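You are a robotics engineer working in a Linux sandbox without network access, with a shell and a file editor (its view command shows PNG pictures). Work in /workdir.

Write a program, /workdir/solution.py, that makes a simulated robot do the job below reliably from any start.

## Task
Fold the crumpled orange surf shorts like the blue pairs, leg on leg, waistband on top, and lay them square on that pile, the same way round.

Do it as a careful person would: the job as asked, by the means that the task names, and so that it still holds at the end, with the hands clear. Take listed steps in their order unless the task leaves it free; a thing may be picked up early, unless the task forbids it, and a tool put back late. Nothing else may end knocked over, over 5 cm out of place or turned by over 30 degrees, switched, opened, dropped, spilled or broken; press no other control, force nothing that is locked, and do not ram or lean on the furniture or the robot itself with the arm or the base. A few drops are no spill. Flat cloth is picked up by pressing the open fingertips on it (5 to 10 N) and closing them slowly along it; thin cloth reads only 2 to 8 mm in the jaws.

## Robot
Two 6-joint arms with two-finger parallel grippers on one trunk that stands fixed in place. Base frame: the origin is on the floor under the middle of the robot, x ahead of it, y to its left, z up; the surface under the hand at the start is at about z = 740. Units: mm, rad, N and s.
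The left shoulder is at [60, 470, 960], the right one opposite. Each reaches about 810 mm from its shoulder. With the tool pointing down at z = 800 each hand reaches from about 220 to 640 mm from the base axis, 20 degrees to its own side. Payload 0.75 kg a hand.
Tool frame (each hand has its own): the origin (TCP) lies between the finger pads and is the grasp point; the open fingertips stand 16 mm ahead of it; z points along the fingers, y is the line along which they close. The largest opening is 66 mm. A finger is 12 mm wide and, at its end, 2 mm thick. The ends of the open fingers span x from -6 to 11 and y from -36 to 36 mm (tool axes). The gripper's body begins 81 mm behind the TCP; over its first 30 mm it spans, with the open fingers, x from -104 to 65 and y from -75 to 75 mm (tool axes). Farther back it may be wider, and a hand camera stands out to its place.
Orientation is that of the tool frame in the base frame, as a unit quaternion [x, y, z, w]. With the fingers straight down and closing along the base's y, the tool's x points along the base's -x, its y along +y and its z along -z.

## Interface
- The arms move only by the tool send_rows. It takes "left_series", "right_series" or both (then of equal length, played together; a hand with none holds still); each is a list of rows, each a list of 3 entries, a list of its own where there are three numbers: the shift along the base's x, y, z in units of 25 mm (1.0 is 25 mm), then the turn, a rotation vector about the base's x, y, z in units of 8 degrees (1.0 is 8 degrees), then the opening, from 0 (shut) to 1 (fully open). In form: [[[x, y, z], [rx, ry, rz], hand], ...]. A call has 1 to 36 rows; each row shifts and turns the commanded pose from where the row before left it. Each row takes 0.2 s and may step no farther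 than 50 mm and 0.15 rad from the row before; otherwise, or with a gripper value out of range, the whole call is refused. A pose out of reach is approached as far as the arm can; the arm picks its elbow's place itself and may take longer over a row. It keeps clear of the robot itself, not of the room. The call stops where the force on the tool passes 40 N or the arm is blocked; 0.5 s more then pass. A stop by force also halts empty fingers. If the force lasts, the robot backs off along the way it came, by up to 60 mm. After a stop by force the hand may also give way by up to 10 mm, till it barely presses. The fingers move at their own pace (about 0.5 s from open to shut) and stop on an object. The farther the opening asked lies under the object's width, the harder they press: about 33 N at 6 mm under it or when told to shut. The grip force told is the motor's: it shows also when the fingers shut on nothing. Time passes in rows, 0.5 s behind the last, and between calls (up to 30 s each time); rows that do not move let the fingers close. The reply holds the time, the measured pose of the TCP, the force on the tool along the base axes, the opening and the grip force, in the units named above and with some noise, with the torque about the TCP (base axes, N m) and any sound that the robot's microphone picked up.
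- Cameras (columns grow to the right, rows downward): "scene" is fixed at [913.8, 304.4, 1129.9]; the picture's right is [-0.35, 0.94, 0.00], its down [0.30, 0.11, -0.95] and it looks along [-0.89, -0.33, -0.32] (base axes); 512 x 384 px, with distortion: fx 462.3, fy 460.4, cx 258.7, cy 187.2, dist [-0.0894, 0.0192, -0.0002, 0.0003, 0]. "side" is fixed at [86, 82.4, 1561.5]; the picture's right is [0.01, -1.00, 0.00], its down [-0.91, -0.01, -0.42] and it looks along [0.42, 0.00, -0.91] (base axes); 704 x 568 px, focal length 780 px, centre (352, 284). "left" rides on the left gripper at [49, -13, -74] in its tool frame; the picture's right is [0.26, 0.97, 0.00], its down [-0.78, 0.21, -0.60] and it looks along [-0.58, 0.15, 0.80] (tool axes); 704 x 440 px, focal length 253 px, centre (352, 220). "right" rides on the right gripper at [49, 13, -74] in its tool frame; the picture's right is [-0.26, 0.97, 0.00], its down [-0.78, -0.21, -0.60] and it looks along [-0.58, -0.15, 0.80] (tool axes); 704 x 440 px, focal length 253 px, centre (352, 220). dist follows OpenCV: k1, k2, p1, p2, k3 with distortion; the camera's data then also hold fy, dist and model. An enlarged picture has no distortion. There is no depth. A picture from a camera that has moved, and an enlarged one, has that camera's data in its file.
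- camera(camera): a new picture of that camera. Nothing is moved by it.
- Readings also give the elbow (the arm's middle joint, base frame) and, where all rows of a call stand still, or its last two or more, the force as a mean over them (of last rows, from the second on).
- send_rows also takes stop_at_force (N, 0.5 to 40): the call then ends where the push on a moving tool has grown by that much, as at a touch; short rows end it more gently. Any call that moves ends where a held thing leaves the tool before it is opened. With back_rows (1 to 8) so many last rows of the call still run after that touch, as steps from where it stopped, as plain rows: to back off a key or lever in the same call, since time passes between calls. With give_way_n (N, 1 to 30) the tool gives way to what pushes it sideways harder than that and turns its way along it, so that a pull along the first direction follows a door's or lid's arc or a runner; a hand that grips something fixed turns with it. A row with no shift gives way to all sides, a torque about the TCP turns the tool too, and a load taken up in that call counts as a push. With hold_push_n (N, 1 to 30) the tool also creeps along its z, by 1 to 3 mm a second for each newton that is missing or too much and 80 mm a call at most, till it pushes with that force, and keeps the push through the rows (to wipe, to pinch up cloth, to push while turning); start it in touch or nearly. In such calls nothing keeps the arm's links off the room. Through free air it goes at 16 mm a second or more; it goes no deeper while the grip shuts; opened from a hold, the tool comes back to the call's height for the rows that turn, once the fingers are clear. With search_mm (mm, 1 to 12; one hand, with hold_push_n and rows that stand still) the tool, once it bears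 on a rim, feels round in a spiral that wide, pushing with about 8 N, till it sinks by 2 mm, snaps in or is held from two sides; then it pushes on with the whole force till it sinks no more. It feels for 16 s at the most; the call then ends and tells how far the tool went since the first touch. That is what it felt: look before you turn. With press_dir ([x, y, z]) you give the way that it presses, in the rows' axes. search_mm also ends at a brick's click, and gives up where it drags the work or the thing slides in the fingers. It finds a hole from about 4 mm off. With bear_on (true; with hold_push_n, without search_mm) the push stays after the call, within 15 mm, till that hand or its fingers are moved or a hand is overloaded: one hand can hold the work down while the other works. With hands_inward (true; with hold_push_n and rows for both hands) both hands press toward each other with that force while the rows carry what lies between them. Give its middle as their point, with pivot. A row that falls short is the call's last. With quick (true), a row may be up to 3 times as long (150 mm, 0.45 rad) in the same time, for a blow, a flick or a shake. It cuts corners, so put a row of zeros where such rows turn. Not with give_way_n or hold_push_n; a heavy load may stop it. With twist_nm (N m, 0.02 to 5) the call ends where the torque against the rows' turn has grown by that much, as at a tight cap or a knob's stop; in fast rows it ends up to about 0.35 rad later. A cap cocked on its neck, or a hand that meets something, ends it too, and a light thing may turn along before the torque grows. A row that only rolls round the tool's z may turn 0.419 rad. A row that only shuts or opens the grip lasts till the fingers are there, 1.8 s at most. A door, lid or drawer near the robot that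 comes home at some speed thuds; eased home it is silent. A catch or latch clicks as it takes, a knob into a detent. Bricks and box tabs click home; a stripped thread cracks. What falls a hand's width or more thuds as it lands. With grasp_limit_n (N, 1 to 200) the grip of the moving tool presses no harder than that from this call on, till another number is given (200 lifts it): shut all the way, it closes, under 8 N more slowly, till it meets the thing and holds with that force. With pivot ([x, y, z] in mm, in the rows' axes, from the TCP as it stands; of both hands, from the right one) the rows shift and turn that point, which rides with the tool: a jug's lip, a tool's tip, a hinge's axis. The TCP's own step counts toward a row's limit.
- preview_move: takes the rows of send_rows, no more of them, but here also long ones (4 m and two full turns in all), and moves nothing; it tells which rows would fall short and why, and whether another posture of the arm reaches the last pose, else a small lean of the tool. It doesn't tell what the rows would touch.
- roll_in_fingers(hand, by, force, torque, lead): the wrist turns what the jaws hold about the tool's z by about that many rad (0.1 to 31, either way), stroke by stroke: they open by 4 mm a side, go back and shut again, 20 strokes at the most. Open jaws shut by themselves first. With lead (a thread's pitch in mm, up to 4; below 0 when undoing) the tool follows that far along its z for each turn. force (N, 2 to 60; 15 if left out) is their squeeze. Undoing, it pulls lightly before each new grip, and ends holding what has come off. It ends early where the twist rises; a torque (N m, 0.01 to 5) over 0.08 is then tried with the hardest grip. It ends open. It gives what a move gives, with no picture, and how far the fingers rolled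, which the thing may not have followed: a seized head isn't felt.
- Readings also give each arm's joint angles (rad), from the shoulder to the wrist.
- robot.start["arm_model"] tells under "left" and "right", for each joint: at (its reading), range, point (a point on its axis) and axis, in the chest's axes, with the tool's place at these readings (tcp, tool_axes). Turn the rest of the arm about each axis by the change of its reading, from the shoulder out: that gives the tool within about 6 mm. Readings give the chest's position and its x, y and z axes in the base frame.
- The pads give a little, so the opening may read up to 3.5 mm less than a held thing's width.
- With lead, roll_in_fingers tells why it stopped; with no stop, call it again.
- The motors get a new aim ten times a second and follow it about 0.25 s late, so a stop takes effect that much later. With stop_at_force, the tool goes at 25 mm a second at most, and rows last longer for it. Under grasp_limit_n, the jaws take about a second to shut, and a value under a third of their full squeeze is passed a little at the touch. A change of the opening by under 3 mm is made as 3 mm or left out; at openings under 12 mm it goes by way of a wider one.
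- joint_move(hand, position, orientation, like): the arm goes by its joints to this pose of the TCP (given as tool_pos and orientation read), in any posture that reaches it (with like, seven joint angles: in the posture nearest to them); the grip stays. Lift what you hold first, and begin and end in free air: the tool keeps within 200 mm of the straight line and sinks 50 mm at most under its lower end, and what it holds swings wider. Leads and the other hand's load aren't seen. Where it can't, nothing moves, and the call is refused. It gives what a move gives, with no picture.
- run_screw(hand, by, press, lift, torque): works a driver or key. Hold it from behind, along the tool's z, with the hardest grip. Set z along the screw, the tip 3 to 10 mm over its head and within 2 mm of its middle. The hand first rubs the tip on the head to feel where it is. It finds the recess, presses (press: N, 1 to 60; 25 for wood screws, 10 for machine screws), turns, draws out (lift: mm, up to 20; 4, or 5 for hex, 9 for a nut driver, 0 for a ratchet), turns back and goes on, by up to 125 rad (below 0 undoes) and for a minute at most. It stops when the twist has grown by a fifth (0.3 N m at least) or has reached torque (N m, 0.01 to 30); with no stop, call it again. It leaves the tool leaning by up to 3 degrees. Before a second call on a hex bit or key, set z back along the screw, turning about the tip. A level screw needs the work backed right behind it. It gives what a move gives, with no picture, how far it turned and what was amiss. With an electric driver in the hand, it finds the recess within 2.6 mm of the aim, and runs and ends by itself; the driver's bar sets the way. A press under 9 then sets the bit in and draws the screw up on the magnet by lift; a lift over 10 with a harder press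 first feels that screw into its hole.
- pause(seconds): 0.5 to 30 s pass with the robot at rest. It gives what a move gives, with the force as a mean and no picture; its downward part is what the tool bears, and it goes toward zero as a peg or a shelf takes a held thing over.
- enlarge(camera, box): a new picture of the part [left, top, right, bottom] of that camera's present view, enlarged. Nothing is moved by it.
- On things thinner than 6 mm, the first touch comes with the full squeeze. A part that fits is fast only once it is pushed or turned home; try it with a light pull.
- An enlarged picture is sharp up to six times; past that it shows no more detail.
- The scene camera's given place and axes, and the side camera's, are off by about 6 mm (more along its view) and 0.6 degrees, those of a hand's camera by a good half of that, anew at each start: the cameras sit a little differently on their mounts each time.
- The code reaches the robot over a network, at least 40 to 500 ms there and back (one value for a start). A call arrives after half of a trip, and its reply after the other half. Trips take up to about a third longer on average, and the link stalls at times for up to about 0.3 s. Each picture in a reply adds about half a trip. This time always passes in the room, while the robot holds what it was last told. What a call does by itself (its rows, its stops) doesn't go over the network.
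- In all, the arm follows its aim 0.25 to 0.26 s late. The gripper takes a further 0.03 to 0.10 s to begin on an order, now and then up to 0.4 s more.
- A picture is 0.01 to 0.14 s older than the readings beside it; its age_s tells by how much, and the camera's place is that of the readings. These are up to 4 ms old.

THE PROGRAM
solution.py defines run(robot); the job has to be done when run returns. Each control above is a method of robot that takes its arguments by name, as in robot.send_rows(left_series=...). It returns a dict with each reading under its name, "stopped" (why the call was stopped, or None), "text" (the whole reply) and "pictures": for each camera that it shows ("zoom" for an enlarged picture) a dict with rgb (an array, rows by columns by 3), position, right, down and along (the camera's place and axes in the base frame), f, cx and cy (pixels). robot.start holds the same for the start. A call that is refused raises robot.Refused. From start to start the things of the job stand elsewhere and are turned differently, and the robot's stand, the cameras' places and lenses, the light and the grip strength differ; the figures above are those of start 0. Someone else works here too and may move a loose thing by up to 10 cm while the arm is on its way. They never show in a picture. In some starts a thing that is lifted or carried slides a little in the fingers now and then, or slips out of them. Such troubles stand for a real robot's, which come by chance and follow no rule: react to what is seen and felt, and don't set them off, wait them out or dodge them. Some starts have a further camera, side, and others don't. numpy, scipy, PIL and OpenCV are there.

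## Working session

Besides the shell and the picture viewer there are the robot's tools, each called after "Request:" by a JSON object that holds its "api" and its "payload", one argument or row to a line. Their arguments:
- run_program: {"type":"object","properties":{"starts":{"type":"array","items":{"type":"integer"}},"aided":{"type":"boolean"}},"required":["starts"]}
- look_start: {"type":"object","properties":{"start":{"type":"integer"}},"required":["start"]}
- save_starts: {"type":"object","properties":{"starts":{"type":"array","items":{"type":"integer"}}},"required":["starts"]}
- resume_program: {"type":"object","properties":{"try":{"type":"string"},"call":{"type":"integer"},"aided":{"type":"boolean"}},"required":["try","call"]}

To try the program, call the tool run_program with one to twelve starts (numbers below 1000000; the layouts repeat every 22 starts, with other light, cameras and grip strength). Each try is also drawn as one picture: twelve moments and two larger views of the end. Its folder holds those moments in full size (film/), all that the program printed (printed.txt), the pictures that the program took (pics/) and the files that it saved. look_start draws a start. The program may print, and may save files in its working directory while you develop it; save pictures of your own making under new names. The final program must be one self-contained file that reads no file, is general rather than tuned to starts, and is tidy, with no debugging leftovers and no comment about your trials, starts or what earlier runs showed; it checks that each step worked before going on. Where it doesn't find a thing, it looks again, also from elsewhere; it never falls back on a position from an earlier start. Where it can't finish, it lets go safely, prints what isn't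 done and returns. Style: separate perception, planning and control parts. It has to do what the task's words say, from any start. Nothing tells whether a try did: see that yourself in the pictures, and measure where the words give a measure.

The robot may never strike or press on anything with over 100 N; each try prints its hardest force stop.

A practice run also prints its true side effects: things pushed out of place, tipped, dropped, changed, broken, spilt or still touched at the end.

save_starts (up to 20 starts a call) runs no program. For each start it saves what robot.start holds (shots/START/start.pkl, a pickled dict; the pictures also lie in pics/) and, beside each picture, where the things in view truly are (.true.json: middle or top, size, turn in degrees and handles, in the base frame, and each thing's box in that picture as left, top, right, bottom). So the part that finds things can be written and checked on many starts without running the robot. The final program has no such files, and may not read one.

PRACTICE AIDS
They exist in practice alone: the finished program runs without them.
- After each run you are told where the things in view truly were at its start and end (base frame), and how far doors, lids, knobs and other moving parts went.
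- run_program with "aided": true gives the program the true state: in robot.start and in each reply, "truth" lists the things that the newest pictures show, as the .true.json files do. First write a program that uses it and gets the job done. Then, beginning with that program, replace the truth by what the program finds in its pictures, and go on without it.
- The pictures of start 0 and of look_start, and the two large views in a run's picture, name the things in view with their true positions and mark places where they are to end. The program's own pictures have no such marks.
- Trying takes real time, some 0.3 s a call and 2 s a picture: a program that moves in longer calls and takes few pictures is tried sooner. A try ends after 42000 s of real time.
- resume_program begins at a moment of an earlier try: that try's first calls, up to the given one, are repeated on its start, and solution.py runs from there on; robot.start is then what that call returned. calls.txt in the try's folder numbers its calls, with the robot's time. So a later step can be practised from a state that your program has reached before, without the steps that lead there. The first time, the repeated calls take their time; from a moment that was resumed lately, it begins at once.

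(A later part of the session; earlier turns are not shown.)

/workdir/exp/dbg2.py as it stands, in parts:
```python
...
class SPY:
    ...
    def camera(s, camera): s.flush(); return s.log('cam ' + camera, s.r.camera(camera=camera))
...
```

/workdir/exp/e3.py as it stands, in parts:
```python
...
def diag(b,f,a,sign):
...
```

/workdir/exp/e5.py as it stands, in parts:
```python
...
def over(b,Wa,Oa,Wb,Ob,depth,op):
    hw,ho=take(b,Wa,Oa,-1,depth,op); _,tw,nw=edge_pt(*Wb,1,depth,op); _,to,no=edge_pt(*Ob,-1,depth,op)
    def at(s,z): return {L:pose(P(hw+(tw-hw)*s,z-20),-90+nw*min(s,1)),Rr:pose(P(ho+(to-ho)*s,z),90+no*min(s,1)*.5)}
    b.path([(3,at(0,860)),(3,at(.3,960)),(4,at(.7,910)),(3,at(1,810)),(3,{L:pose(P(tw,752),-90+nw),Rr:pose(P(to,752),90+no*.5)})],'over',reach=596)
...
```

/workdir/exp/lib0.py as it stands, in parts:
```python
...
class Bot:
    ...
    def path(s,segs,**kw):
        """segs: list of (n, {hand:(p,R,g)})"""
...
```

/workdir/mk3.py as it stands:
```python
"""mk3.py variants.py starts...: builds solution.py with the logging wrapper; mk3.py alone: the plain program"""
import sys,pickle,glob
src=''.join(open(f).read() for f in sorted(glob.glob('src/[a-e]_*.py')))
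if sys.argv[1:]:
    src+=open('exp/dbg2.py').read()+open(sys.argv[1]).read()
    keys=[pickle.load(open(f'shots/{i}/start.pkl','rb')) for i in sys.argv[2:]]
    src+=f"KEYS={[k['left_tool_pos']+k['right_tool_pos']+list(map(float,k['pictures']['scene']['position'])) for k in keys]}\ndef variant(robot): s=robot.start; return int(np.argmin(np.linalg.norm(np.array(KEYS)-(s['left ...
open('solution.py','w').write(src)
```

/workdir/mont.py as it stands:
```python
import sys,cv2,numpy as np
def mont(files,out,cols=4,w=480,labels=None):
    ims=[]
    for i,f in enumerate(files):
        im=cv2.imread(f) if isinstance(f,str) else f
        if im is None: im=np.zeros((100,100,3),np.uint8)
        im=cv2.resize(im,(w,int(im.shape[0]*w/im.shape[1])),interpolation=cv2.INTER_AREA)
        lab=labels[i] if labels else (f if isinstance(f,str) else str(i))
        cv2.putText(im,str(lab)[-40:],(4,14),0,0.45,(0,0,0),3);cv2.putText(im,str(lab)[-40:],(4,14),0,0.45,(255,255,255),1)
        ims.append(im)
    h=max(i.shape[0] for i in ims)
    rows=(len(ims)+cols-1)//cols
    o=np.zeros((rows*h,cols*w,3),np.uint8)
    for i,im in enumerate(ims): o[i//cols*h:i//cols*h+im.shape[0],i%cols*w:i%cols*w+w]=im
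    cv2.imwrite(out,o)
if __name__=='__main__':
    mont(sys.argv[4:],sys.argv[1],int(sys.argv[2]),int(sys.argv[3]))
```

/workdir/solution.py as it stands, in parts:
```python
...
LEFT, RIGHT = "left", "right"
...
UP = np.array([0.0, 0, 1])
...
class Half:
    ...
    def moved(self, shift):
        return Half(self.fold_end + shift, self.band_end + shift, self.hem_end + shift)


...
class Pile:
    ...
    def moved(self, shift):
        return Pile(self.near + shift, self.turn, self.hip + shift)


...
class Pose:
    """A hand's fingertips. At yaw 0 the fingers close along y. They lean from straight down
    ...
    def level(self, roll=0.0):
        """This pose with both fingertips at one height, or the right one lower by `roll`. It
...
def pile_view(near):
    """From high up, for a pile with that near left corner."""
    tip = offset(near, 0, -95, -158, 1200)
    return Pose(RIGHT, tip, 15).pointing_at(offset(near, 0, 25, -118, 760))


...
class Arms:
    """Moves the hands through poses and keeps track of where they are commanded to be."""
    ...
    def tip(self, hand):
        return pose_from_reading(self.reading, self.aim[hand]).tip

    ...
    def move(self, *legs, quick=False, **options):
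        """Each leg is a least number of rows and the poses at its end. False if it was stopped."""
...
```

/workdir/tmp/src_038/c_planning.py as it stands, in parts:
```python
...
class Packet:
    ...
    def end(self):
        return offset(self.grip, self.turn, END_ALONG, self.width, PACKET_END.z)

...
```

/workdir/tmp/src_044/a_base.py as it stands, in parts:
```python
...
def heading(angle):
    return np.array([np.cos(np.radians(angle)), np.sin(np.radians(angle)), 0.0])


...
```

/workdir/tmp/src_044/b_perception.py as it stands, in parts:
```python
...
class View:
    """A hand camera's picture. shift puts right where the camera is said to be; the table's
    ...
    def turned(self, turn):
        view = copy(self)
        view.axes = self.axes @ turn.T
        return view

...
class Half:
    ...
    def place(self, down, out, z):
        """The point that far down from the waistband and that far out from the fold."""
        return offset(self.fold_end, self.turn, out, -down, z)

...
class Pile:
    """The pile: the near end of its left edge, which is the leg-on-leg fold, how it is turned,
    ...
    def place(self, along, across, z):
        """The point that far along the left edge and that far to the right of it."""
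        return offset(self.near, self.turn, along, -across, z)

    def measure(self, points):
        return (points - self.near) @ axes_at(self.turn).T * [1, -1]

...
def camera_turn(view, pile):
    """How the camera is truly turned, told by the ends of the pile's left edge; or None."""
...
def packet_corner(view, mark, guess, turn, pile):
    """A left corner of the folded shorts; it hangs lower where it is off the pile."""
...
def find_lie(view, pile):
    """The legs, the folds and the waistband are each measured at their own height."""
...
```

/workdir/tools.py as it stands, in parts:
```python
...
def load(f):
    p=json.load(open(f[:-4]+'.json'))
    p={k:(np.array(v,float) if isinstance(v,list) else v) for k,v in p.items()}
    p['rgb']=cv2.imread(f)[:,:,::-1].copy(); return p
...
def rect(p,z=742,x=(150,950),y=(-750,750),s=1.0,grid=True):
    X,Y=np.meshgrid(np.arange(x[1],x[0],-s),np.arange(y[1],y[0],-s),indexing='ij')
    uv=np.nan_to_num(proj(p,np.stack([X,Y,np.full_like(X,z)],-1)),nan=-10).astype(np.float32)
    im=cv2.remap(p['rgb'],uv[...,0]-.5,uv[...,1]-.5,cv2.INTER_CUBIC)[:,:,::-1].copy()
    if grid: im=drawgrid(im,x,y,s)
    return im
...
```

View /workdir/tmp/a2.png

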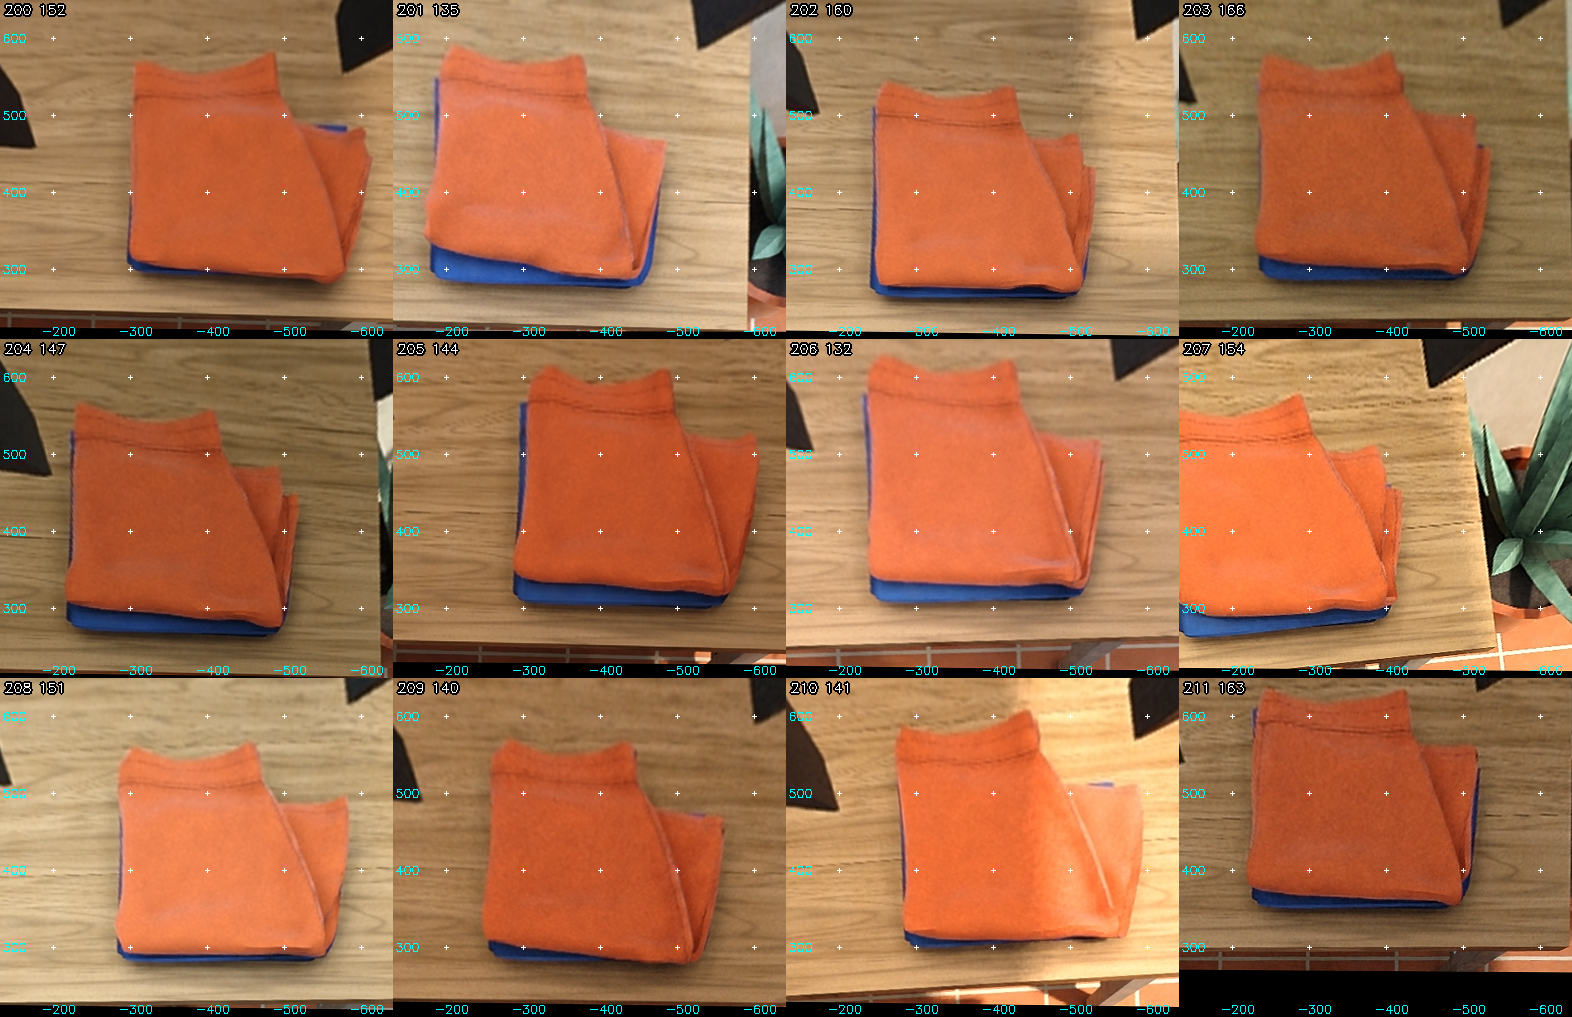

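View /workdir/runs/044_start200/film.png

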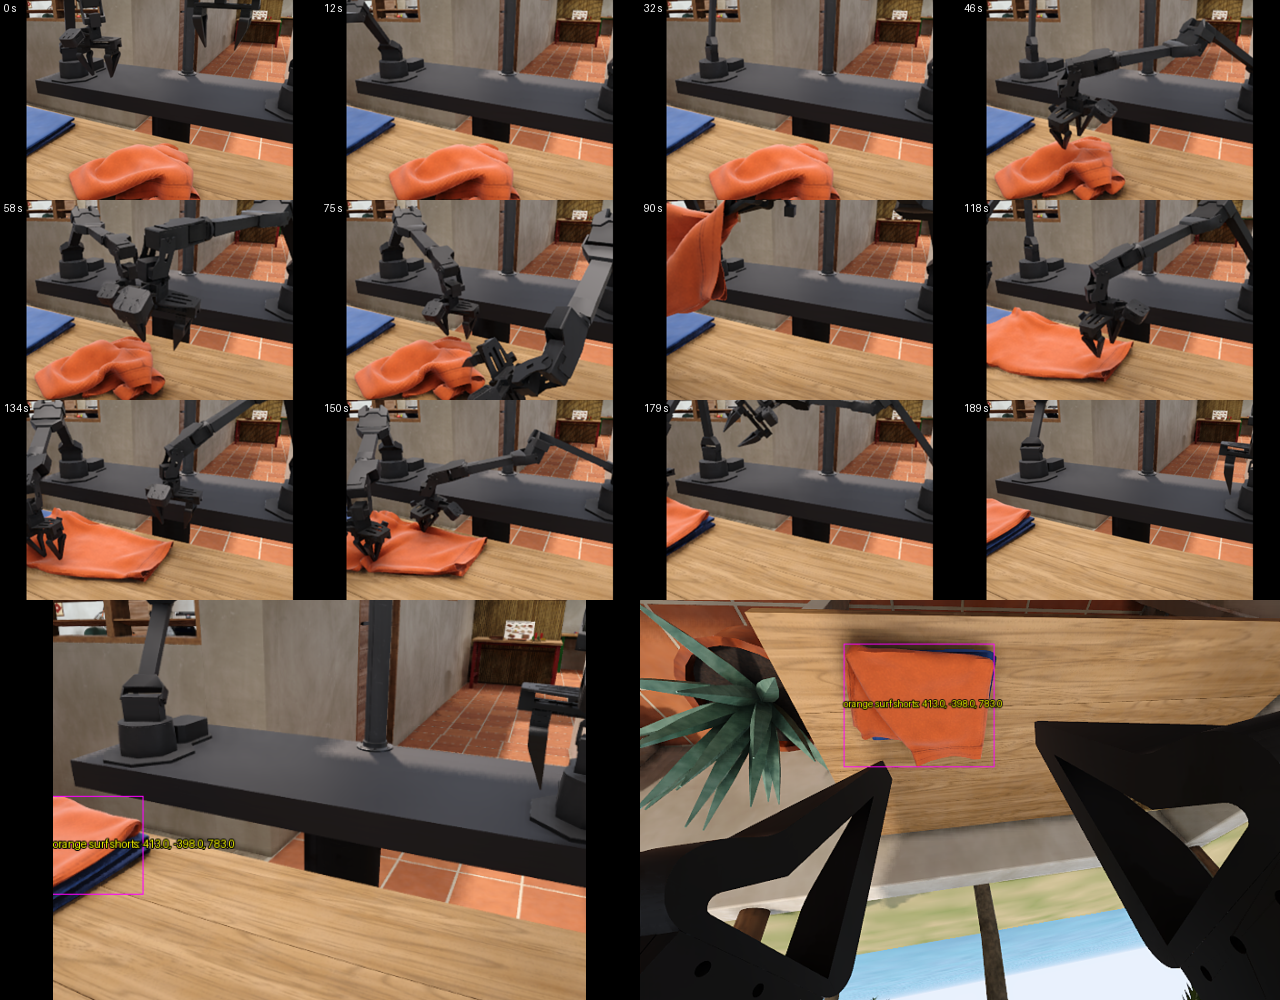

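```bash
cd /workdir; cat > tmp/al.py <<'E'
import re,glob,numpy as np,json
np.set_printoptions(suppress=True,precision=1,linewidth=200)
R=[]
print('run lay | pile err near far hip (x) | g K N t | seen near far | true near far | W2 W3 N along | z N')
for d in sorted(glob.glob('runs/04[0-3]_start*')):
    s=open(d+'/printed.txt').read()
    o=re.search(r'over (\S+) (\S+) (\S+) (\S+) hems (\S+) true (\S+) (\S+) (\S+) (\S+) \S+ \| O (\S+) (\S+), O (\S+) (\S+), W (\S+) (\S+), W (\S+) (\S+), N (\S+) (\S+)',s)
    g=re.findall(r'g (-?\d+) (-?\d+) K (-?\d+) (-?\d+) t(-?\d+) N (-?\d+) (-?\d+)',s)
    e=re.search(r'err (\S+) (\S+), (\S+) (\S+), (\S+) (-?\d+)',s)
    if not o or d.endswith('041_start57'): continue
    o=np.array(o.groups(),float); g=np.array(g[-1],float); e=np.array(e.groups(),float)
    L=[json.loads(l) for l in open(d+'/log.jsonl')]
    T=[t for l in L for t in l.get('truth',[]) if t['name'].startswith('orange')]
    row=[*e[::2],g[0],g[2],g[5],g[4],o[0],o[1],o[5],o[6],o[13],o[15],o[17],T[-1]['neck'][2]]
    print(d[5:].ljust(13),'%2d'%(int(d.split('start')[1])%22),np.array(row).astype(int)); R.append(row)
R=np.array(R); np.save('tmp/al.npy',R)
print('Ntrue-Nseen',(R[:,13]-R[:,5]).mean(),(R[:,13]-R[:,5]).std())
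print('near+g',(R[:,9]+R[:,3]).mean(),(R[:,9]+R[:,3]).std())
print('seen near+g',(R[:,7]+R[:,3]).mean(),(R[:,7]+R[:,3]).std())
print('far-Nseen',(R[:,10]+278-R[:,5]).mean(),(R[:,10]+278-R[:,5]).std())
print('seenfar-Nseen',(R[:,8]+278-R[:,5]).mean(),(R[:,8]+278-R[:,5]).std())
print(T[-1])
E
python tmp/al.py
```

```text
run lay | pile err near far hip (x) | g K N t | seen near far | true near far | W2 W3 N along | z N
040_start23    1 [  6   6   1  34  26 304   0 -17  13 -16  17 295 270 284 802]
040_start25    3 [  0  -1   9  30  17 293   0 -10   9  -8   3 277 269 279 794]
040_start29    7 [  7   7  -5  29  29 296  -2  -1  12  -2  10 284 270 288 798]
040_start31    9 [  2   2  -1  28  23 289   0   4   9   4   4 260 271 282 801]
040_start33   11 [  2   1   4  35  27 302  -2 -13  11 -16  10 283 271 288 799]
040_start35   13 [  3   3  -2  45  29 308  -5 -16  20 -13  33 275 281 311 789]
040_start36   14 [  5   5  -2  40  17 275  -1 -11   1 -10  -9 255 266 269 786]
040_start37   15 [  5   5  -1  18  19 259   1   7 -14  14 -27 247 249 251 794]
040_start41   19 [  4   4   6  36  23 302  -1 -14  23 -16  15 283 285 291 794]
040_start43   21 [  9   9  -6  29   9 305  -3   5  12   8  10 284 268 286 803]
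040_start50    6 [ -5  -6  10  43  26 285  -3 -18  13 -23   4 276 273 282 798]
040_start52    8 [  6   6   5  30  28 293  -1  -6  13  -9  14 292 267 291 790]
041_start35   13 [  3   3  -2  36  25 277  -2  -7  -5  -1  -5 260 251 270 809]
041_start41   19 [  4   4   6  11  -5 278   2   9   8  12   0 278 271 272 803]
041_start44    0 [ -1  -1  -1   5 -25 227   4  26 -41  20 -45 233 223 225 803]
041_start46    2 [  7   7  -4  32  36 299  -5  -1  13   6  16 257 265 294 792]
041_start48    4 [ -4  -4   4   1 -20 229   5  26 -18  20 -35 229 243 234 795]
041_start50    6 [ -5  -6  10  -5 -41 216   5  43 -35  34 -49 229 226 214 797]
041_start60   16 [  6   6   0  15 -10 264   2  12 -20   6 -17 261 247 250 803]
041_start61   17 [  0   0  -1  27  19 283  -1   3   1  12   1 271 258 279 789]
041_start64   20 [  3   3   4  19   3 277   1   0   2   2  -5 272 263 270 805]
042_start66    0 [  0   0   1  25  11 275   0  -5  -7   5 -14 260 247 264 795]
042_start70    4 [ -3  -4   5  23  14 268   1  -2  10   5  -7 271 267 271 793]
042_start71    5 [  0  -1   5  30  27 275   0  -1   6   3  -1 271 262 277 793]
042_start72    6 [ -4  -5  10  30  21 270   1 -19  12 -12  -3 271 266 272 797]
042_start74    8 [  5   5   2  30  35 281   0  -5   7  -3   9 287 263 285 789]
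042_start76   10 [  4   4  -3  25  12 263   1  -4  -7   5 -10 268 254 260 797]
042_start78   12 [ 10  10  -6  20   3 278   1  14  -6  16  -3 274 257 262 801]
042_start79   13 [  4   4   0  35  10 257   0   3 -21   7 -24 234 232 254 801]
042_start82   16 [  4   4  -1  25   7 270   1  -2  -7  -2 -10 268 255 263 790]
042_start84   18 [ -3  -4  10  34  21 257   0 -15 -15  -8 -15 244 242 263 797]
042_start85   19 [  5   4   8  22  17 290   0   4  14   4  14 291 271 288 799]
042_start87   21 [  9   9  -9  32   2 267   0   5 -12   5  -1 277 239 257 809]
043_start102  14 [  7   7  -1  24  12 279   1   2   3   3  -1 277 266 270 805]
043_start103  15 [  5   5   0  40  26 278   0 -19  12 -23  -4 273 272 274 796]
043_start106  18 [ -4  -4   8  26  20 275   1  -4   1   0  -6 268 260 272 805]
043_start109  21 [  8   8  -7  34  14 289  -1   0   9   1   7 279 272 283 803]
043_start123  13 [  5   5   0  38  16 265   1 -11 -13  -4 -15 239 257 263 802]
043_start88    0 [  0   0   1  20   1 261   2   1 -12  10 -14 264 251 254 799]
043_start89    1 [  6   6  -1  26  27 276   1  -4   1  -1   4 282 261 277 788]
043_start90    2 [  7   7  -5  20  19 286   1  10   2  10   2 280 260 276 799]
043_start91    3 [ -1  -1   9  27  24 276   1  -9  17  -1  12 286 267 290 786]
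043_start95    7 [  6   6  -5  38  36 279   0 -15   9  -5   6 270 267 284 792]
043_start97    9 [  5   5   1  26  21 280   1  -7  10 -16   7 271 273 285 799]
043_start99   11 [  2   2   4  31  30 280   0 -12   9  -8   5 282 268 281 783]
Ntrue-Nseen -4.466666666666667 6.952537506391302
near+g 27.42222222222222 6.797021860553305
seen near+g 25.444444444444443 5.9835164523716715
far-Nseen -0.9555555555555556 7.0425865057774075
seenfar-Nseen 2.7333333333333334 9.787520398729983
{'name': 'orange surf shorts', 'centre': [430.0, -394.0, 784.0], 'corners': [[307.0, -529.0, 777.0], [474.0, -567.0, 774.0], [578.0, -272.0, 792.0], [329.0, -260.0, 801.0]], 'top_z': 815.0, 'own_corners': [[474.0, -554.0, 773.0], [481.0, -550.0, 789.0], [580.0, -446.0, 781.0], [566.0, -440.0, 809.0]], 'lies_open': 0.29, 'neck': [576.0, -271.0, 783.0]}
```

```bash
cd /workdir; tail -5 runs/044_start206/calls.txt | cut -c1-200; tail -3 runs/044_start200/calls.txt | cut -c1-200; grep -l "PILE MOVED" runs/*/printed.txt | head; sed -n 1,60p tools.py; grep -n "def joints" -A22 exp/lib2.py
```

```text
106 148.3 s send_rows
107 148.6 s camera
108 151.0 s send_rows
109 153.2 s send_rows
110 153.5 s camera
126 185.2 s send_rows
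127 187.9 s send_rows
128 188.3 s camera
runs/021_start6/printed.txt
runs/032_start19/printed.txt
runs/032_start2/printed.txt
runs/034_start0/printed.txt
runs/034_start13/printed.txt
runs/034_start14/printed.txt
runs/034_start18/printed.txt
runs/034_start21/printed.txt
runs/036_start7/printed.txt
runs/037_start15/printed.txt
import numpy as np, cv2, json, glob, pickle
from mont import mont
np.set_printoptions(suppress=True,precision=1,linewidth=200)
def load(f):
    p=json.load(open(f[:-4]+'.json'))
    p={k:(np.array(v,float) if isinstance(v,list) else v) for k,v in p.items()}
    p['rgb']=cv2.imread(f)[:,:,::-1].copy(); return p
def proj(p,P):
    d=np.asarray(P,float)-p['position']; z=d@p['along']; z=np.where(z>1,z,np.nan); x=d@p['right']/z; y=d@p['down']/z
    if 'dist' in p:
        k=p['dist']; r=x*x+y*y; s=1+k[0]*r+k[1]*r*r; x,y=x*s,y*s
    return np.stack([p['cx']+p['f']*x,p['cy']+p.get('fy',p['f'])*y],-1)
def rect(p,z=742,x=(150,950),y=(-750,750),s=1.0,grid=True):
    X,Y=np.meshgrid(np.arange(x[1],x[0],-s),np.arange(y[1],y[0],-s),indexing='ij')
    uv=np.nan_to_num(proj(p,np.stack([X,Y,np.full_like(X,z)],-1)),nan=-10).astype(np.float32)
    im=cv2.remap(p['rgb'],uv[...,0]-.5,uv[...,1]-.5,cv2.INTER_CUBIC)[:,:,::-1].copy()
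    if grid: im=drawgrid(im,x,y,s)
    return im
def drawgrid(im,x,y,s):
    for gx in range(int(np.ceil(x[0]/100))*100,x[1],100):
        for gy in range(int(np.ceil(y[0]/100))*100,y[1],100):
            cv2.drawMarker(im,(int((y[1]-gy)/s),int((x[1]-gx)/s)),(255,255,255),cv2.MARKER_CROSS,5)
        cv2.putText(im,str(gx),(2,int((x[1]-gx)/s)+4),0,.4,(255,255,0),1)
    for gy in range(int(np.ceil(y[0]/100))*100,y[1],100): cv2.putText(im,str(gy),(int((y[1]-gy)/s)-12,im.shape[0]-4),0,.4,(255,255,0),1)
    return im
def ray(p,u,v):
    d=p['along']+p['right']*(u-p['cx'])/p['f']+p['down']*(v-p['cy'])/p.get('fy',p['f']); return d/np.linalg.norm(d)
def tri(*obs):
    A=np.zeros((3,3));b=np.zeros(3)
    for p,u,v in obs:
        d=ray(p,u,v); M=np.eye(3)-np.outer(d,d); A+=M; b+=M@p['position']
    x=np.linalg.solve(A,b); return x,[round(float(np.linalg.norm(np.cross(x-p['position'],ray(p,u,v)))),1) for p,u,v in obs]
39:def joints(h,p,R):
40-    w=np.asarray(p)-199.7*R[:,2]-SH[h]; psi=np.arctan2(w[1],w[0]); r=np.hypot(w[0],w[1]); d=min(np.linalg.norm(w),605.8)
41-    el=np.arctan2(w[2],r)-np.arccos((d*d+300**2-305.9**2)/(2*d*300))
42-    f=np.array([np.cos(psi)*np.cos(el),np.sin(psi)*np.cos(el),np.sin(el)]); y=np.array([-np.sin(psi),np.cos(psi),0]); u=np.cross(f,y)
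43-    z=R[:,2]; q5=np.arccos(np.clip(f@z,-1,1)); q4=np.arctan2(z@y,-z@u)
44-    if abs(q4)>2.6: q4-=np.pi*np.sign(q4); q5=-q5
45-    a=np.cos(q4)*y+np.sin(q4)*u
46-    q6=np.arctan2(-np.cross(a,R[:,1])@z,a@R[:,1])
47-    return np.linalg.norm(w),np.degrees([q4,q5,q6])
48-class Bot:
49-    def __init__(s,robot):
50-        s.r=robot; s.last=robot.start; s.q={}; s.f=open('log.jsonl','w'); s.tr=None; s.blue=None; s.quiet=True
51-        for h in SH: s.sync(h,1.0 if s.last[h+'_opening']>30 else 0.0)
52-        s.log('start',s.last)
53-    def sync(s,h,g):
54-        R=Rot.from_quat(s.last[h+'_orientation']).as_matrix(); z=R[:,2]; p=np.array(s.last[h+'_tool_pos'])+TIP*z
55-        b=ang(p-SH[h]); t=np.degrees(np.arccos(np.clip(-z[2],-1,1)))*hd(ang(z)); q=pose(p,0,t@hd(b),t@hd(b+90),g)
56-        q[3]=wrap(ang(-(tiltm(h,q).T@R)[:,0]),b); s.q[h]=q
57-    def tip(s,h): return np.array(s.last[h+'_tool_pos'])+TIP*Rot.from_quat(s.last[h+'_orientation']).as_matrix()[:,2]
58-    def log(s,tag,r):
59-        t=[x for x in r.get('truth',[]) if x['name'].startswith('orange')]
60-        if t: s.tr=t[0]
61-        t=[x for x in r.get('truth',[]) if 'blue' in x['name'] and x['centre'][2]>758]
```

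```bash
cd /workdir; grep -o "PILE MOVED[^;]*;" runs/*/printed.txt | head -30; for d in 034_start0 037_start15 036_start7; do python - <<E
import json
last=None
for l in open('runs/$d/log.jsonl'):
    d=json.loads(l)
    b=[(t['centre'],t['yaw']) for t in d.get('truth',[]) if 'blue' in t['name'] and t['centre'][2]>758]
    if b and b!=last: print('$d',d['call'],d['tag'],b); last=b
E
done
```

```text
runs/021_start6/printed.txt:PILE MOVED 73 -1 -2;
runs/032_start19/printed.txt:PILE MOVED 70 -3 -4;
runs/032_start19/printed.txt:PILE MOVED 71 -19 -19;
runs/032_start19/printed.txt:PILE MOVED 78 -5 -12;
runs/032_start19/printed.txt:PILE MOVED 79 -19 -22;
runs/032_start2/printed.txt:PILE MOVED 78 -3 -6;
runs/034_start0/printed.txt:PILE MOVED 78 -1 -6;
runs/034_start13/printed.txt:PILE MOVED 78 -7 -13;
runs/034_start13/printed.txt:PILE MOVED 101 -5 -10;
runs/034_start14/printed.txt:PILE MOVED 65 1 -6;
runs/034_start18/printed.txt:PILE MOVED 79 -1 -5;
runs/034_start21/printed.txt:PILE MOVED 120 0 -4;
runs/036_start7/printed.txt:PILE MOVED 57 -5 2;
runs/037_start15/printed.txt:PILE MOVED 97 -6 -5;
runs/038_start11/printed.txt:PILE MOVED 78 1 -3;
034_start0 0 start [([436.0, -410.0, 764.0], -89.0)]
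034_start0 78 move [([435.0, -416.0, 764.0], -90.0)]
037_start15 0 start [([436.0, -410.0, 764.0], -89.0)]
037_start15 97 move [([430.0, -415.0, 764.0], -94.0)]
036_start7 0 start [([436.0, -410.0, 764.0], -89.0)]
036_start7 57 move [([431.0, -408.0, 764.0], -82.0)]
```

```bash
cd /workdir; cat > ms.py <<'E'
"""ms.py RUN: how the shorts lie at the end, from the first and last views over the pile and the pile's true place"""
import sys,glob,json,types,numpy as np
from tools import load
S=types.ModuleType('S'); sys.modules['S']=S; exec(''.join(open(f).read() for f in sorted(glob.glob('tmp/src_044/[a-e]_*.py'))),S.__dict__)
def true_pile(start):
    l=start%22; c=np.array([486. if l==13 else 436., -360 if l in(3,21,13) else -310 if l in(9,17,19,20) else -410,764]); n=c-139*S.heading(1)+158.5*S.heading(91); return S.Pile(n,1.,n+280*S.heading(-89))
if __name__=='__main__':
  for d in sorted(glob.glob(f'runs/{sys.argv[1]}_start*')):
    s=int(d.split('start')[1]); P=true_pile(s)
    F=[f for f in sorted(glob.glob(d+'/pics/*right.png')) if json.load(open(f[:-4]+'.json'))['position'][2]>1150]
    V=lambda f:S.View(load(f),np.zeros(3),P.near[0]-42)
    first=[f for f in F if int(f[-13:-10])<32][-1]; T=S.camera_turn(V(first),P); out=[]
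    for f in F:
        if int(f[-13:-10])>60:
            v=V(f).turned(T); lie=S.find_lie(v,P); K=S.packet_corner(v,S.PACKET_NEAR,P.place(15,10,0),1,P)
            out.append(' '.join('%4.0f'%x for x in lie.over.values())+' K %3.0f %3.0f'%tuple(P.measure(K)))
    print(s,'%2d'%(s%22),' -> '.join(out))
E
python ms.py 044; python ms.py 043
```

```text
200  2    9   -6   -3    0 K   6   6
201  3   -9   11    1   -7 K  33  -2
202  4   -8   -1   -8  -13 K  11  12 ->   -9   -1   -7  -13 K  12  11
203  5  -10    7   -0   -7 K  21  -0
204  6  -10    7   -3   -6 K  25   3
205  7  -20   10   -3   -2 K  29   3
206  8  -12    8   -4  -10 K  24   4
207  9  -13   15   -7    1 K  25   6
208 10   -5   -8   -4  -21 K   7   3 ->   -5   -9   -4  -10 K   7   4 ->   -5   -8   -4   -8 K   7   4
209 11    4   -5    4   -4 K  13  -5
210 12    2   -3   -2   -4 K  10   2
211 13   -8  -17    3  -28 K  16  -4 ->   -4  -16    2  -22 K  17  -3 ->   -3  -16    2  -20 K  18  -3
102 14   23  -18  388 -227 K  -5 -150 ->    0   -1   -2    2 K  14   5
103 15   15   -4  362 -196 K  -4 -152 ->  -20    8    1   -8 K  21  -2
106 18   48  -54  317 -163 K -32 -138 ->   -4   -1   -5   -4 K  18   5
109 21   25  -30  401 -244 K -12 -149 ->   -2    5   -0  -19 K  15  -0 ->   -1    5    1  -15 K  15  -1
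123 13   23  -45  346 -166 K  -4 -151 ->  -11  -15    4  -42 K  13  -5 ->   -4  -13    1  -15 K  17  -2 ->   -3  -13    1  -15 K  17  -1
88  0   16   -8  331 -171 K  -6 -152 ->    0  -15   -0  -11 K   2   4
89  1   17  -19  369 -206 K  -7 -152 ->   -5   -3    2   -1 K  26  -2
90  2   -9   24  396 -209 K  20 -158 ->   10    1   -0    8 K  19  -0
91  3   15  -37  367 -187 K  -6 -154 ->  -12   12   -8    6 K  34   8
95  7    3   10  389 -208 K   8 -156 ->  -15    7   -0   -8 K  30  -0
97  9   25  -18  375 -205 K  -8 -149 ->   -9   11   -1   -3 K  18   1
99 11   19  -26  357 -195 K -10 -154 ->  -14    4    1  -10 K  28  -1
```

```bash
cd /workdir; cat > tmp/al2.py <<'E'
import numpy as np,itertools
np.set_printoptions(suppress=True,precision=2,linewidth=200)
R=np.load('tmp/al.npy')
X=dict(g=R[:,3],K=R[:,4],N=R[:,5],t=R[:,6],he=R[:,2]-R[:,0])
seen=(R[:,8]-R[:,7])/2; true=(R[:,10]-R[:,9])/2
print('seen-true',(seen-true).mean(),(seen-true).std())
for name,y in(('seen',seen),('true',true),('both',(seen+true)/2)):
  for sel,sn in ((slice(None),'all'),(slice(21,None),'42/43')):
    r=[]
    for n in(1,2,3,4):
        q=[]
        for c in itertools.combinations(X,n):
            A=np.c_[np.array([X[k][sel] for k in c]).T,np.ones(len(y[sel]))]; b=np.linalg.lstsq(A,y[sel],rcond=None)[0]
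            H=A@np.linalg.pinv(A); e=(y[sel]-A@b)/(1-np.diag(H)); q.append((e.std(),c,b))
        r+=sorted(q,key=lambda z:z[0])[:2]
    print(name,sn,'sd %.1f'%y[sel].std(),'present %.1f'%(y-0.65*X['g']-0.35*X['N'])[sel].std(), 'bias %.1f'%(y-0.65*(X['g']-34)-0.35*(X['N']-277))[sel].mean())
    for e,c,b in r[2:]: print('   %.1f'%e,c,b)
E
python tmp/al2.py
```

```text
seen-true 2.8333333333333335 3.8873012632302
seen all sd 12.0 present 5.7 bias 6.1
   5.4 ('K', 'N') [  0.42   0.26 -77.23]
   5.9 ('g', 'N') [   0.52    0.33 -105.12]
   4.7 ('K', 'N', 'he') [  0.38   0.34   0.36 -96.86]
   4.9 ('g', 'N', 'he') [   0.52    0.4     0.42 -121.68]
   4.4 ('g', 'K', 'N', 'he') [  0.3    0.24   0.32   0.38 -97.89]
   4.4 ('g', 'N', 't', 'he') [   0.71    0.5     2.12    0.39 -156.29]
seen 42/43 sd 7.5 present 6.2 bias 7.2
   5.4 ('K', 'he') [ 0.54  0.19 -6.73]
   5.5 ('K', 'N') [  0.54   0.13 -42.56]
   5.2 ('K', 'N', 'he') [  0.42   0.26   0.3  -75.16]
   5.2 ('g', 'N', 'he') [   0.61    0.56    0.52 -165.91]
   4.8 ('g', 'N', 't', 'he') [   0.97    0.7     4.92    0.5  -218.99]
   5.0 ('g', 'K', 'N', 'he') [   0.39    0.24    0.4     0.4  -122.25]
true all sd 12.4 present 4.9 bias 3.3
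   5.0 ('g', 'N') [   0.46    0.41 -126.88]
   5.2 ('K', 'N') [   0.3     0.39 -113.71]
   4.5 ('g', 'N', 'he') [   0.45    0.45    0.25 -136.78]
   4.7 ('g', 'N', 't') [   0.63    0.51    1.97 -159.83]
   4.3 ('g', 'N', 't', 'he') [   0.61    0.54    1.78    0.23 -165.79]
   4.6 ('g', 'K', 'N', 'he') [   0.36    0.11    0.41    0.23 -126.33]
true 42/43 sd 7.0 present 5.1 bias 3.6
   4.7 ('K', 'N') [  0.41   0.31 -94.56]
   5.4 ('g', 'N') [   0.49    0.53 -161.37]
   4.7 ('g', 'K', 'N') [   0.22    0.33    0.37 -114.45]
   4.9 ('K', 'N', 'he') [  0.39   0.33   0.05 -99.64]
   4.8 ('g', 'K', 'N', 'he') [   0.31    0.25    0.45    0.13 -136.35]
   4.9 ('g', 'K', 'N', 't') [   0.47    0.29    0.48    2.99 -153.08]
both all sd 12.0 present 4.9 bias 4.7
   5.0 ('K', 'N') [  0.36   0.33 -95.47]
   5.1 ('g', 'N') [   0.49    0.37 -116.  ]
   4.3 ('g', 'N', 'he') [   0.48    0.42    0.33 -129.23]
   4.5 ('K', 'N', 'he') [   0.33    0.39    0.28 -110.99]
   3.9 ('g', 'N', 't', 'he') [   0.66    0.52    1.95    0.31 -161.04]
   4.1 ('g', 'K', 'N', 'he') [   0.33    0.17    0.37    0.31 -112.11]
both 42/43 sd 7.0 present 5.3 bias 5.4
   4.7 ('K', 'N') [  0.48   0.22 -68.56]
   5.1 ('K', 'he') [ 0.54  0.05 -8.82]
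   4.6 ('K', 'N', 'he') [  0.4    0.3    0.17 -87.4 ]
   4.7 ('g', 'N', 'he') [   0.57    0.58    0.38 -173.58]
   4.5 ('g', 'N', 't', 'he') [   0.89    0.71    4.4     0.37 -221.01]
   4.5 ('g', 'K', 'N', 'he') [   0.35    0.25    0.42    0.26 -129.3 ]
```

```bash
cd /workdir; tail -2 runs/044_start207/calls.txt | cut -c1-100; cat > exp/nudge.py <<'E'


np.set_printoptions(suppress=True, precision=0, linewidth=200)
I = lambda v: ' '.join('%.0f' % x for x in np.ravel(v))
def run(robot):
    a = Arms(robot); c = np.array(CENTRE + [764.]); n = c - 139 * heading(1) + 158.5 * heading(91); pile = Pile(n, 1., n + 280 * heading(-89))
    def show(tag):
        a.move((1, pile_view(pile.near)), quick=True); T = robot.camera(camera=RIGHT)['truth']
        t = [x for x in T if x['name'].startswith('orange')][0]; b = [(x['centre'][:2], x['yaw']) for x in T if 'blue' in x['name']]
        print(tag, 'mid', I(pile.measure(np.array(t['centre']))), '| corners', ', '.join(I(pile.measure(np.array(p))) for p in t['corners']), '| own', ', '.join(I(pile.measure(np.array(p))) for p in t['own_corners'] + [t['neck']]), 'top', t['top_z'], b)
    show('start')
    for along, across, z, yaw, d in NUDGES:
        start = Pose(RIGHT, pile.place(along, across, z), yaw).level(); end = start.moved(d * heading(1)).level()
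        a.move((1, start.moved(120 * UP)), quick=True); a.move((2, start.moved(50 * UP)), (4, start)); p0 = a.tip(RIGHT); f0 = a.reading['right_force']
        a.move((2, end)); p1 = a.tip(RIGHT); f1 = a.reading['right_force']; a.move((1, end.moved(4 * UP)), (3, end.moved(90 * UP)))
        print('  tip', I(pile.measure(p0)), I(p0[2]), 'F', I(f0), '->', I(pile.measure(p1)), I(p1[2]), 'F', I(f1))
        show(str((along, across, z, yaw, d)))
E
python mk3.py; cat exp/nudge.py >> solution.py; echo "CENTRE=[436.,-310.]; NUDGES=[(75,135,772,0,-22),(195,115,772,0,22),(75,135,764,0,-22),(195,115,764,0,22),(130,125,768,0,-22)]" >> solution.py
```

```text
126 206.3 s send_rows
127 206.8 s camera
```

Request:
{"api": "resume_program", "payload": {
  "try": "044_start207",
  "call": 127,
  "aided": true
}}

```text
start 207: the program ran to its end; ended at 258 s after 32 calls; force stops 0; side effects: none; picture: runs/045_start207/film.png
truly, at the start (base frame, mm): orange surf shorts middle [478.0, 160.0, 767.0], its own corners (two of the hem, then the upper outer ends) [[530.0, 135.0, 741.0], [491.0, 253.0, 741.0], [510.0, 199.0, 753.0], [564.0, 183.0, 741.0]], the middle of its top edge [465.0, 302.0, 774.0], 24% lying open; folded blue shorts middle [436.0, -310.0, 764.0], turned -89.0 degrees; folded blue shorts middle [428.0, -313.0, 748.0], turned -91.0 degrees
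truly, at the end (base frame, mm): orange surf shorts middle [442.0, -295.0, 783.0], its own corners (two of the hem, then the upper outer ends) [[470.0, -462.0, 776.0], [517.0, -447.0, 779.0], [586.0, -352.0, 773.0], [593.0, -338.0, 809.0]], the middle of its top edge [599.0, -165.0, 786.0], 31% lying open
start mid 138 146 | corners 14 287, 218 297, 293 23, 48 10 | own 170 311, 218 297, 280 205, 278 199, 293 23 top 818.0 []
  tip 76 130 781 F -3 -1 14 -> 66 132 781 F 8 2 9
(75, 135, 772, 0, -22) mid 137 147 | corners 13 287, 218 297, 290 25, 47 10 | own 170 311, 218 297, 280 205, 274 197, 289 26 top 821.0 []
  tip 194 108 781 F -2 -2 11 -> 209 104 779 F -10 -2 13
(195, 115, 772, 0, 22) mid 142 146 | corners 22 294, 218 297, 297 18, 55 7 | own 170 311, 218 297, 280 206, 289 197, 297 18 top 815.0 []
  tip 77 128 780 F -9 -5 34 -> 75 129 780 F 10 1 19
(75, 135, 764, 0, -22) mid 140 146 | corners 22 294, 218 297, 295 21, 53 7 | own 170 311, 218 297, 280 206, 281 193, 295 21 top 819.0 []
  tip 197 108 780 F -5 -3 20 -> 213 103 779 F -12 -4 21
(195, 115, 764, 0, 22) mid 147 144 | corners 48 16, 23 294, 218 297, 307 14 | own 170 311, 218 297, 287 203, 304 190, 307 14 top 814.0 []
  tip 132 119 781 F -5 -3 20 -> 124 122 781 F 9 3 12
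(130, 125, 768, 0, -22) mid 145 144 | corners 46 15, 22 294, 218 297, 305 16 | own 170 311, 218 297, 288 203, 295 189, 305 16 top 815.0 []
```

```bash
cd /workdir; cat > tmp/nv.py <<'E'
import sys; sys.path.insert(0,'/workdir')
from tools import *
from ms import true_pile,S
R=glob.glob(f'runs/{sys.argv[1]}_start*')[0]; s=int(R.split('start')[1]); P=true_pile(s)
O=f'runs/{sys.argv[2]}_start{s}'
F0=[f for f in sorted(glob.glob(O+'/pics/*right.png')) if json.load(open(f[:-4]+'.json'))['position'][2]>1150 and int(f[-13:-10])<32][-1]
V=lambda f:S.View(load(f),np.zeros(3),P.near[0]-42); T=S.camera_turn(V(F0),P); ims=[];labs=[]
for f in sorted(glob.glob(R+'/pics/*right.png')):
    p=load(f)
    if p['position'][2]<1150: continue
    for k in('right','down','along'): p[k]=T@p[k]
    v=V(f).turned(T); lie=S.find_lie(v,P); K=S.packet_corner(v,S.PACKET_NEAR,P.place(15,10,0),1,P)
    t=' '.join('%.0f'%x for x in lie.over.values())+' K %.0f'%P.measure(K)[0]; print(f[-13:-10],t)
    x,y=P.near[:2].astype(int); ims.append(rect(p,785,(x-50,x+330),(y-360,y+40),0.8,False)); labs.append(f[-13:-10]+' '+t)
mont(ims,'tmp/a2.png',3,ims[0].shape[1],labs)
E
python tmp/nv.py 045 044
```

```text
155 -12 14 -7 0 K 25
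157 -12 14 -7 -0 K 24
164 -7 10 -7 0 K 21
170 -14 19 -5 0 K 27
177 -10 19 -5 -0 K 24
184 -18 32 -2 0 K 29
191 -15 29 -2 -1 K 27
```

View /workdir/tmp/a2.png

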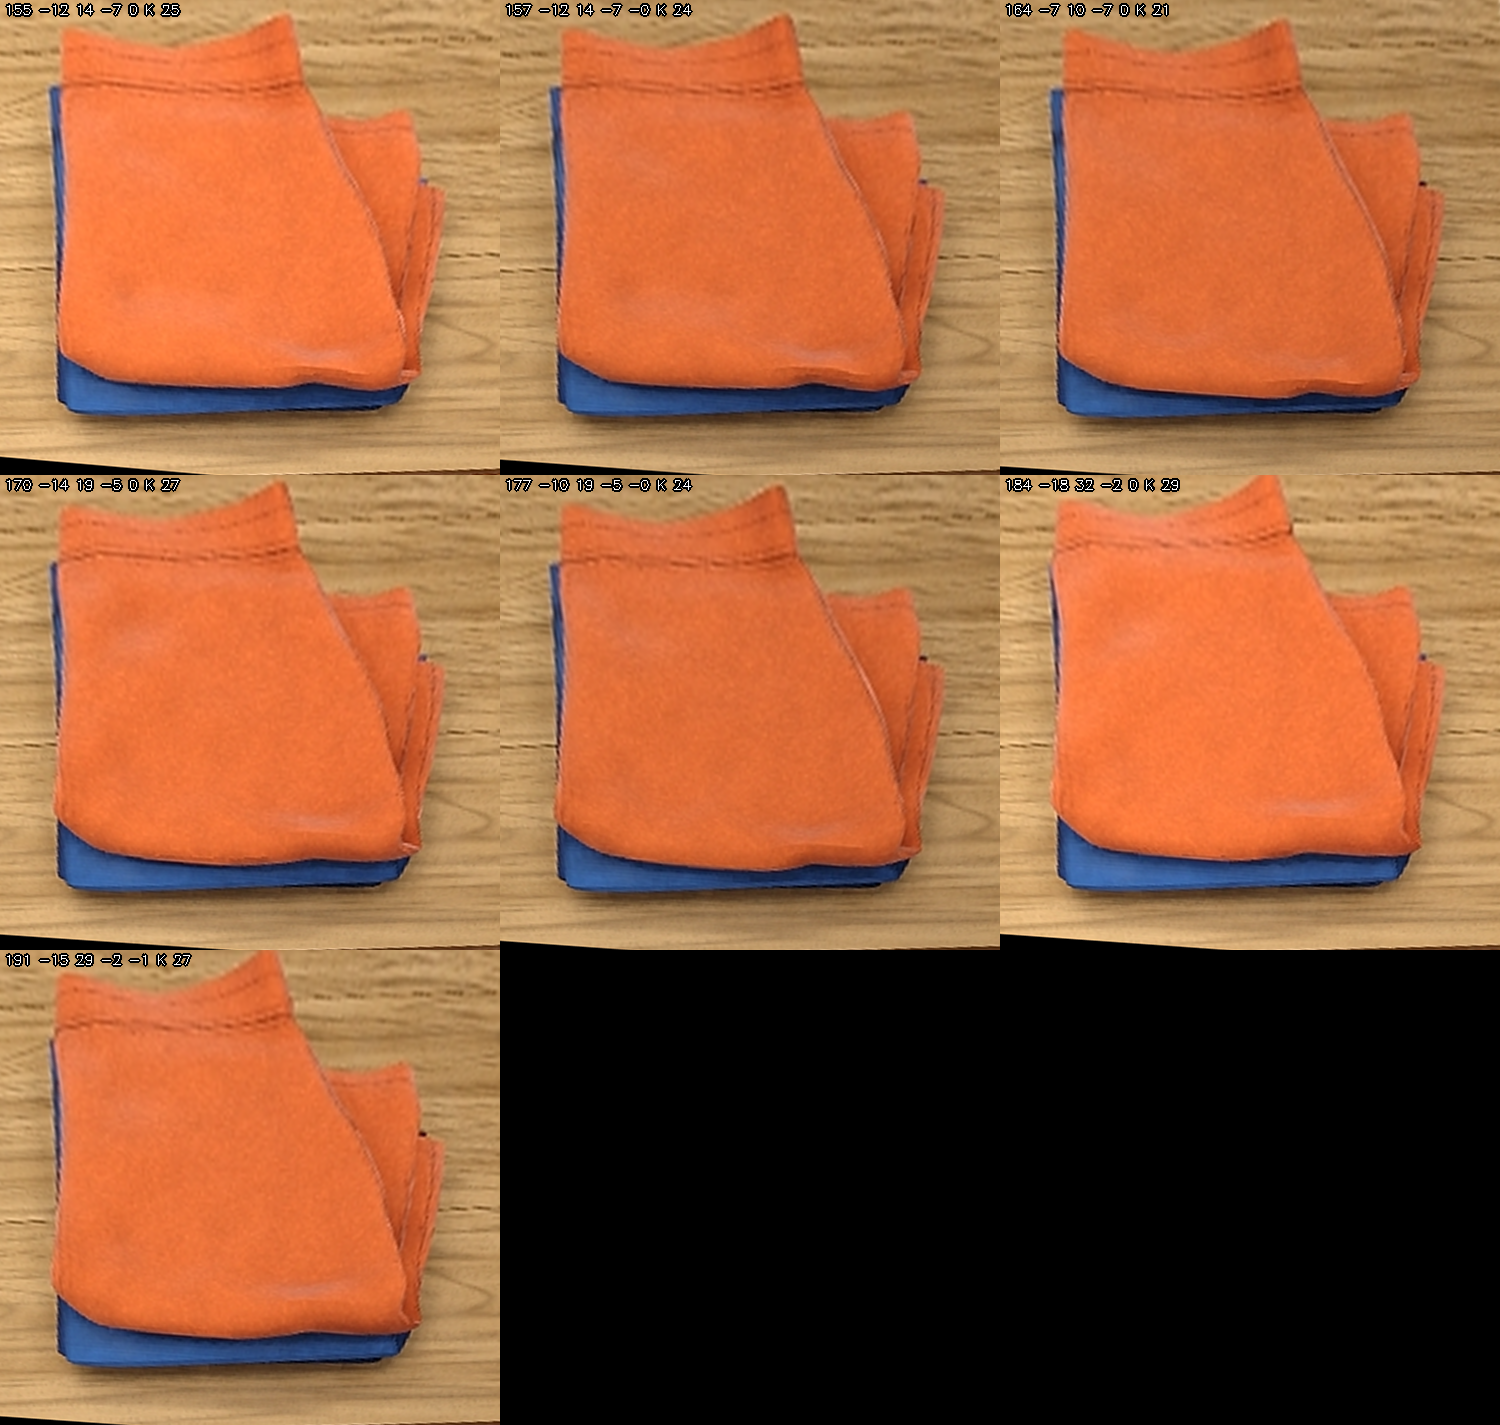

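```bash
cd /workdir; sed -i 's/a.move((2, end)); p1/a.move((int(abs(d) \/ 18) + 1, end)); p1/' exp/nudge.py; python mk3.py; cat exp/nudge.py >> solution.py; echo "CENTRE=[436.,-310.]; NUDGES=[(85,110,776,0,-38),(185,110,776,0,28),(85,110,781,0,-38),(185,110,781,0,28),(85,110,772,0,-45)]" >> solution.py
```

```text
(no output)
```

Request:
{"api": "resume_program", "payload": {
  "try": "044_start207",
  "call": 127,
  "aided": true
}}

```text
start 207: the program ran to its end; ended at 259 s after 32 calls; force stops 0; side effects: none; picture: runs/046_start207/film.png
truly, at the start (base frame, mm): orange surf shorts middle [478.0, 160.0, 767.0], its own corners (two of the hem, then the upper outer ends) [[530.0, 135.0, 741.0], [491.0, 253.0, 741.0], [510.0, 199.0, 753.0], [564.0, 183.0, 741.0]], the middle of its top edge [465.0, 302.0, 774.0], 24% lying open; folded blue shorts middle [436.0, -310.0, 764.0], turned -89.0 degrees; folded blue shorts middle [428.0, -313.0, 748.0], turned -91.0 degrees
truly, at the end (base frame, mm): orange surf shorts middle [420.0, -296.0, 782.0], its own corners (two of the hem, then the upper outer ends) [[470.0, -461.0, 776.0], [516.0, -444.0, 781.0], [564.0, -346.0, 779.0], [551.0, -331.0, 816.0]], the middle of its top edge [553.0, -161.0, 800.0], 31% lying open
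start mid 138 146 | corners 14 287, 218 297, 293 23, 48 10 | own 170 311, 218 297, 280 205, 278 199, 293 23 top 818.0 []
  tip 85 105 782 F -1 0 8 -> 58 108 782 F 8 1 6
(85, 110, 776, 0, -38) mid 127 146 | corners 10 288, 218 295, 271 22, 33 9 | own 170 311, 218 295, 270 202, 258 194, 269 23 top 821.0 []
  tip 183 104 782 F -1 -1 7 -> 204 100 780 F -9 -2 10
(185, 110, 776, 0, 28) mid 136 145 | corners 14 288, 217 295, 288 16, 44 6 | own 170 311, 217 295, 274 204, 278 193, 288 16 top 816.0 []
  tip 85 104 785 F -0 1 4 -> 55 109 783 F 7 2 2
(85, 110, 781, 0, -38) mid 128 145 | corners 10 289, 217 295, 272 20, 33 5 | own 170 311, 217 295, 271 201, 259 191, 270 19 top 820.0 []
  tip 184 105 784 F -0 -0 3 -> 205 102 781 F -7 -2 5
(185, 110, 781, 0, 28) mid 133 144 | corners 39 6, 13 288, 217 295, 280 11 | own 170 311, 217 295, 271 202, 278 189, 280 11 top 815.0 []
  tip 85 104 781 F -3 -2 16 -> 56 107 782 F 9 3 9
(85, 110, 772, 0, -45) mid 123 144 | corners 9 289, 217 294, 259 12, 25 4 | own 170 310, 217 294, 266 197, 254 182, 259 12 top 821.0 []
```

```bash
cd /workdir; sed -i 's/    if p\[.position.\]\[2\]<1150: continue/    if p["position"][2]<1150 or f==sorted(glob.glob(R+"\/pics\/*right.png"))[0]: continue/' tmp/nv.py; python tmp/nv.py 046 044
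```

```text
158 -12 14 -7 -0 K 23
165 7 -6 -7 -0 K 11
171 -9 13 -5 -1 K 21
178 7 -5 -5 1 K 11
185 -5 10 -4 0 K 18
192 9 -10 -3 -0 K 5
```

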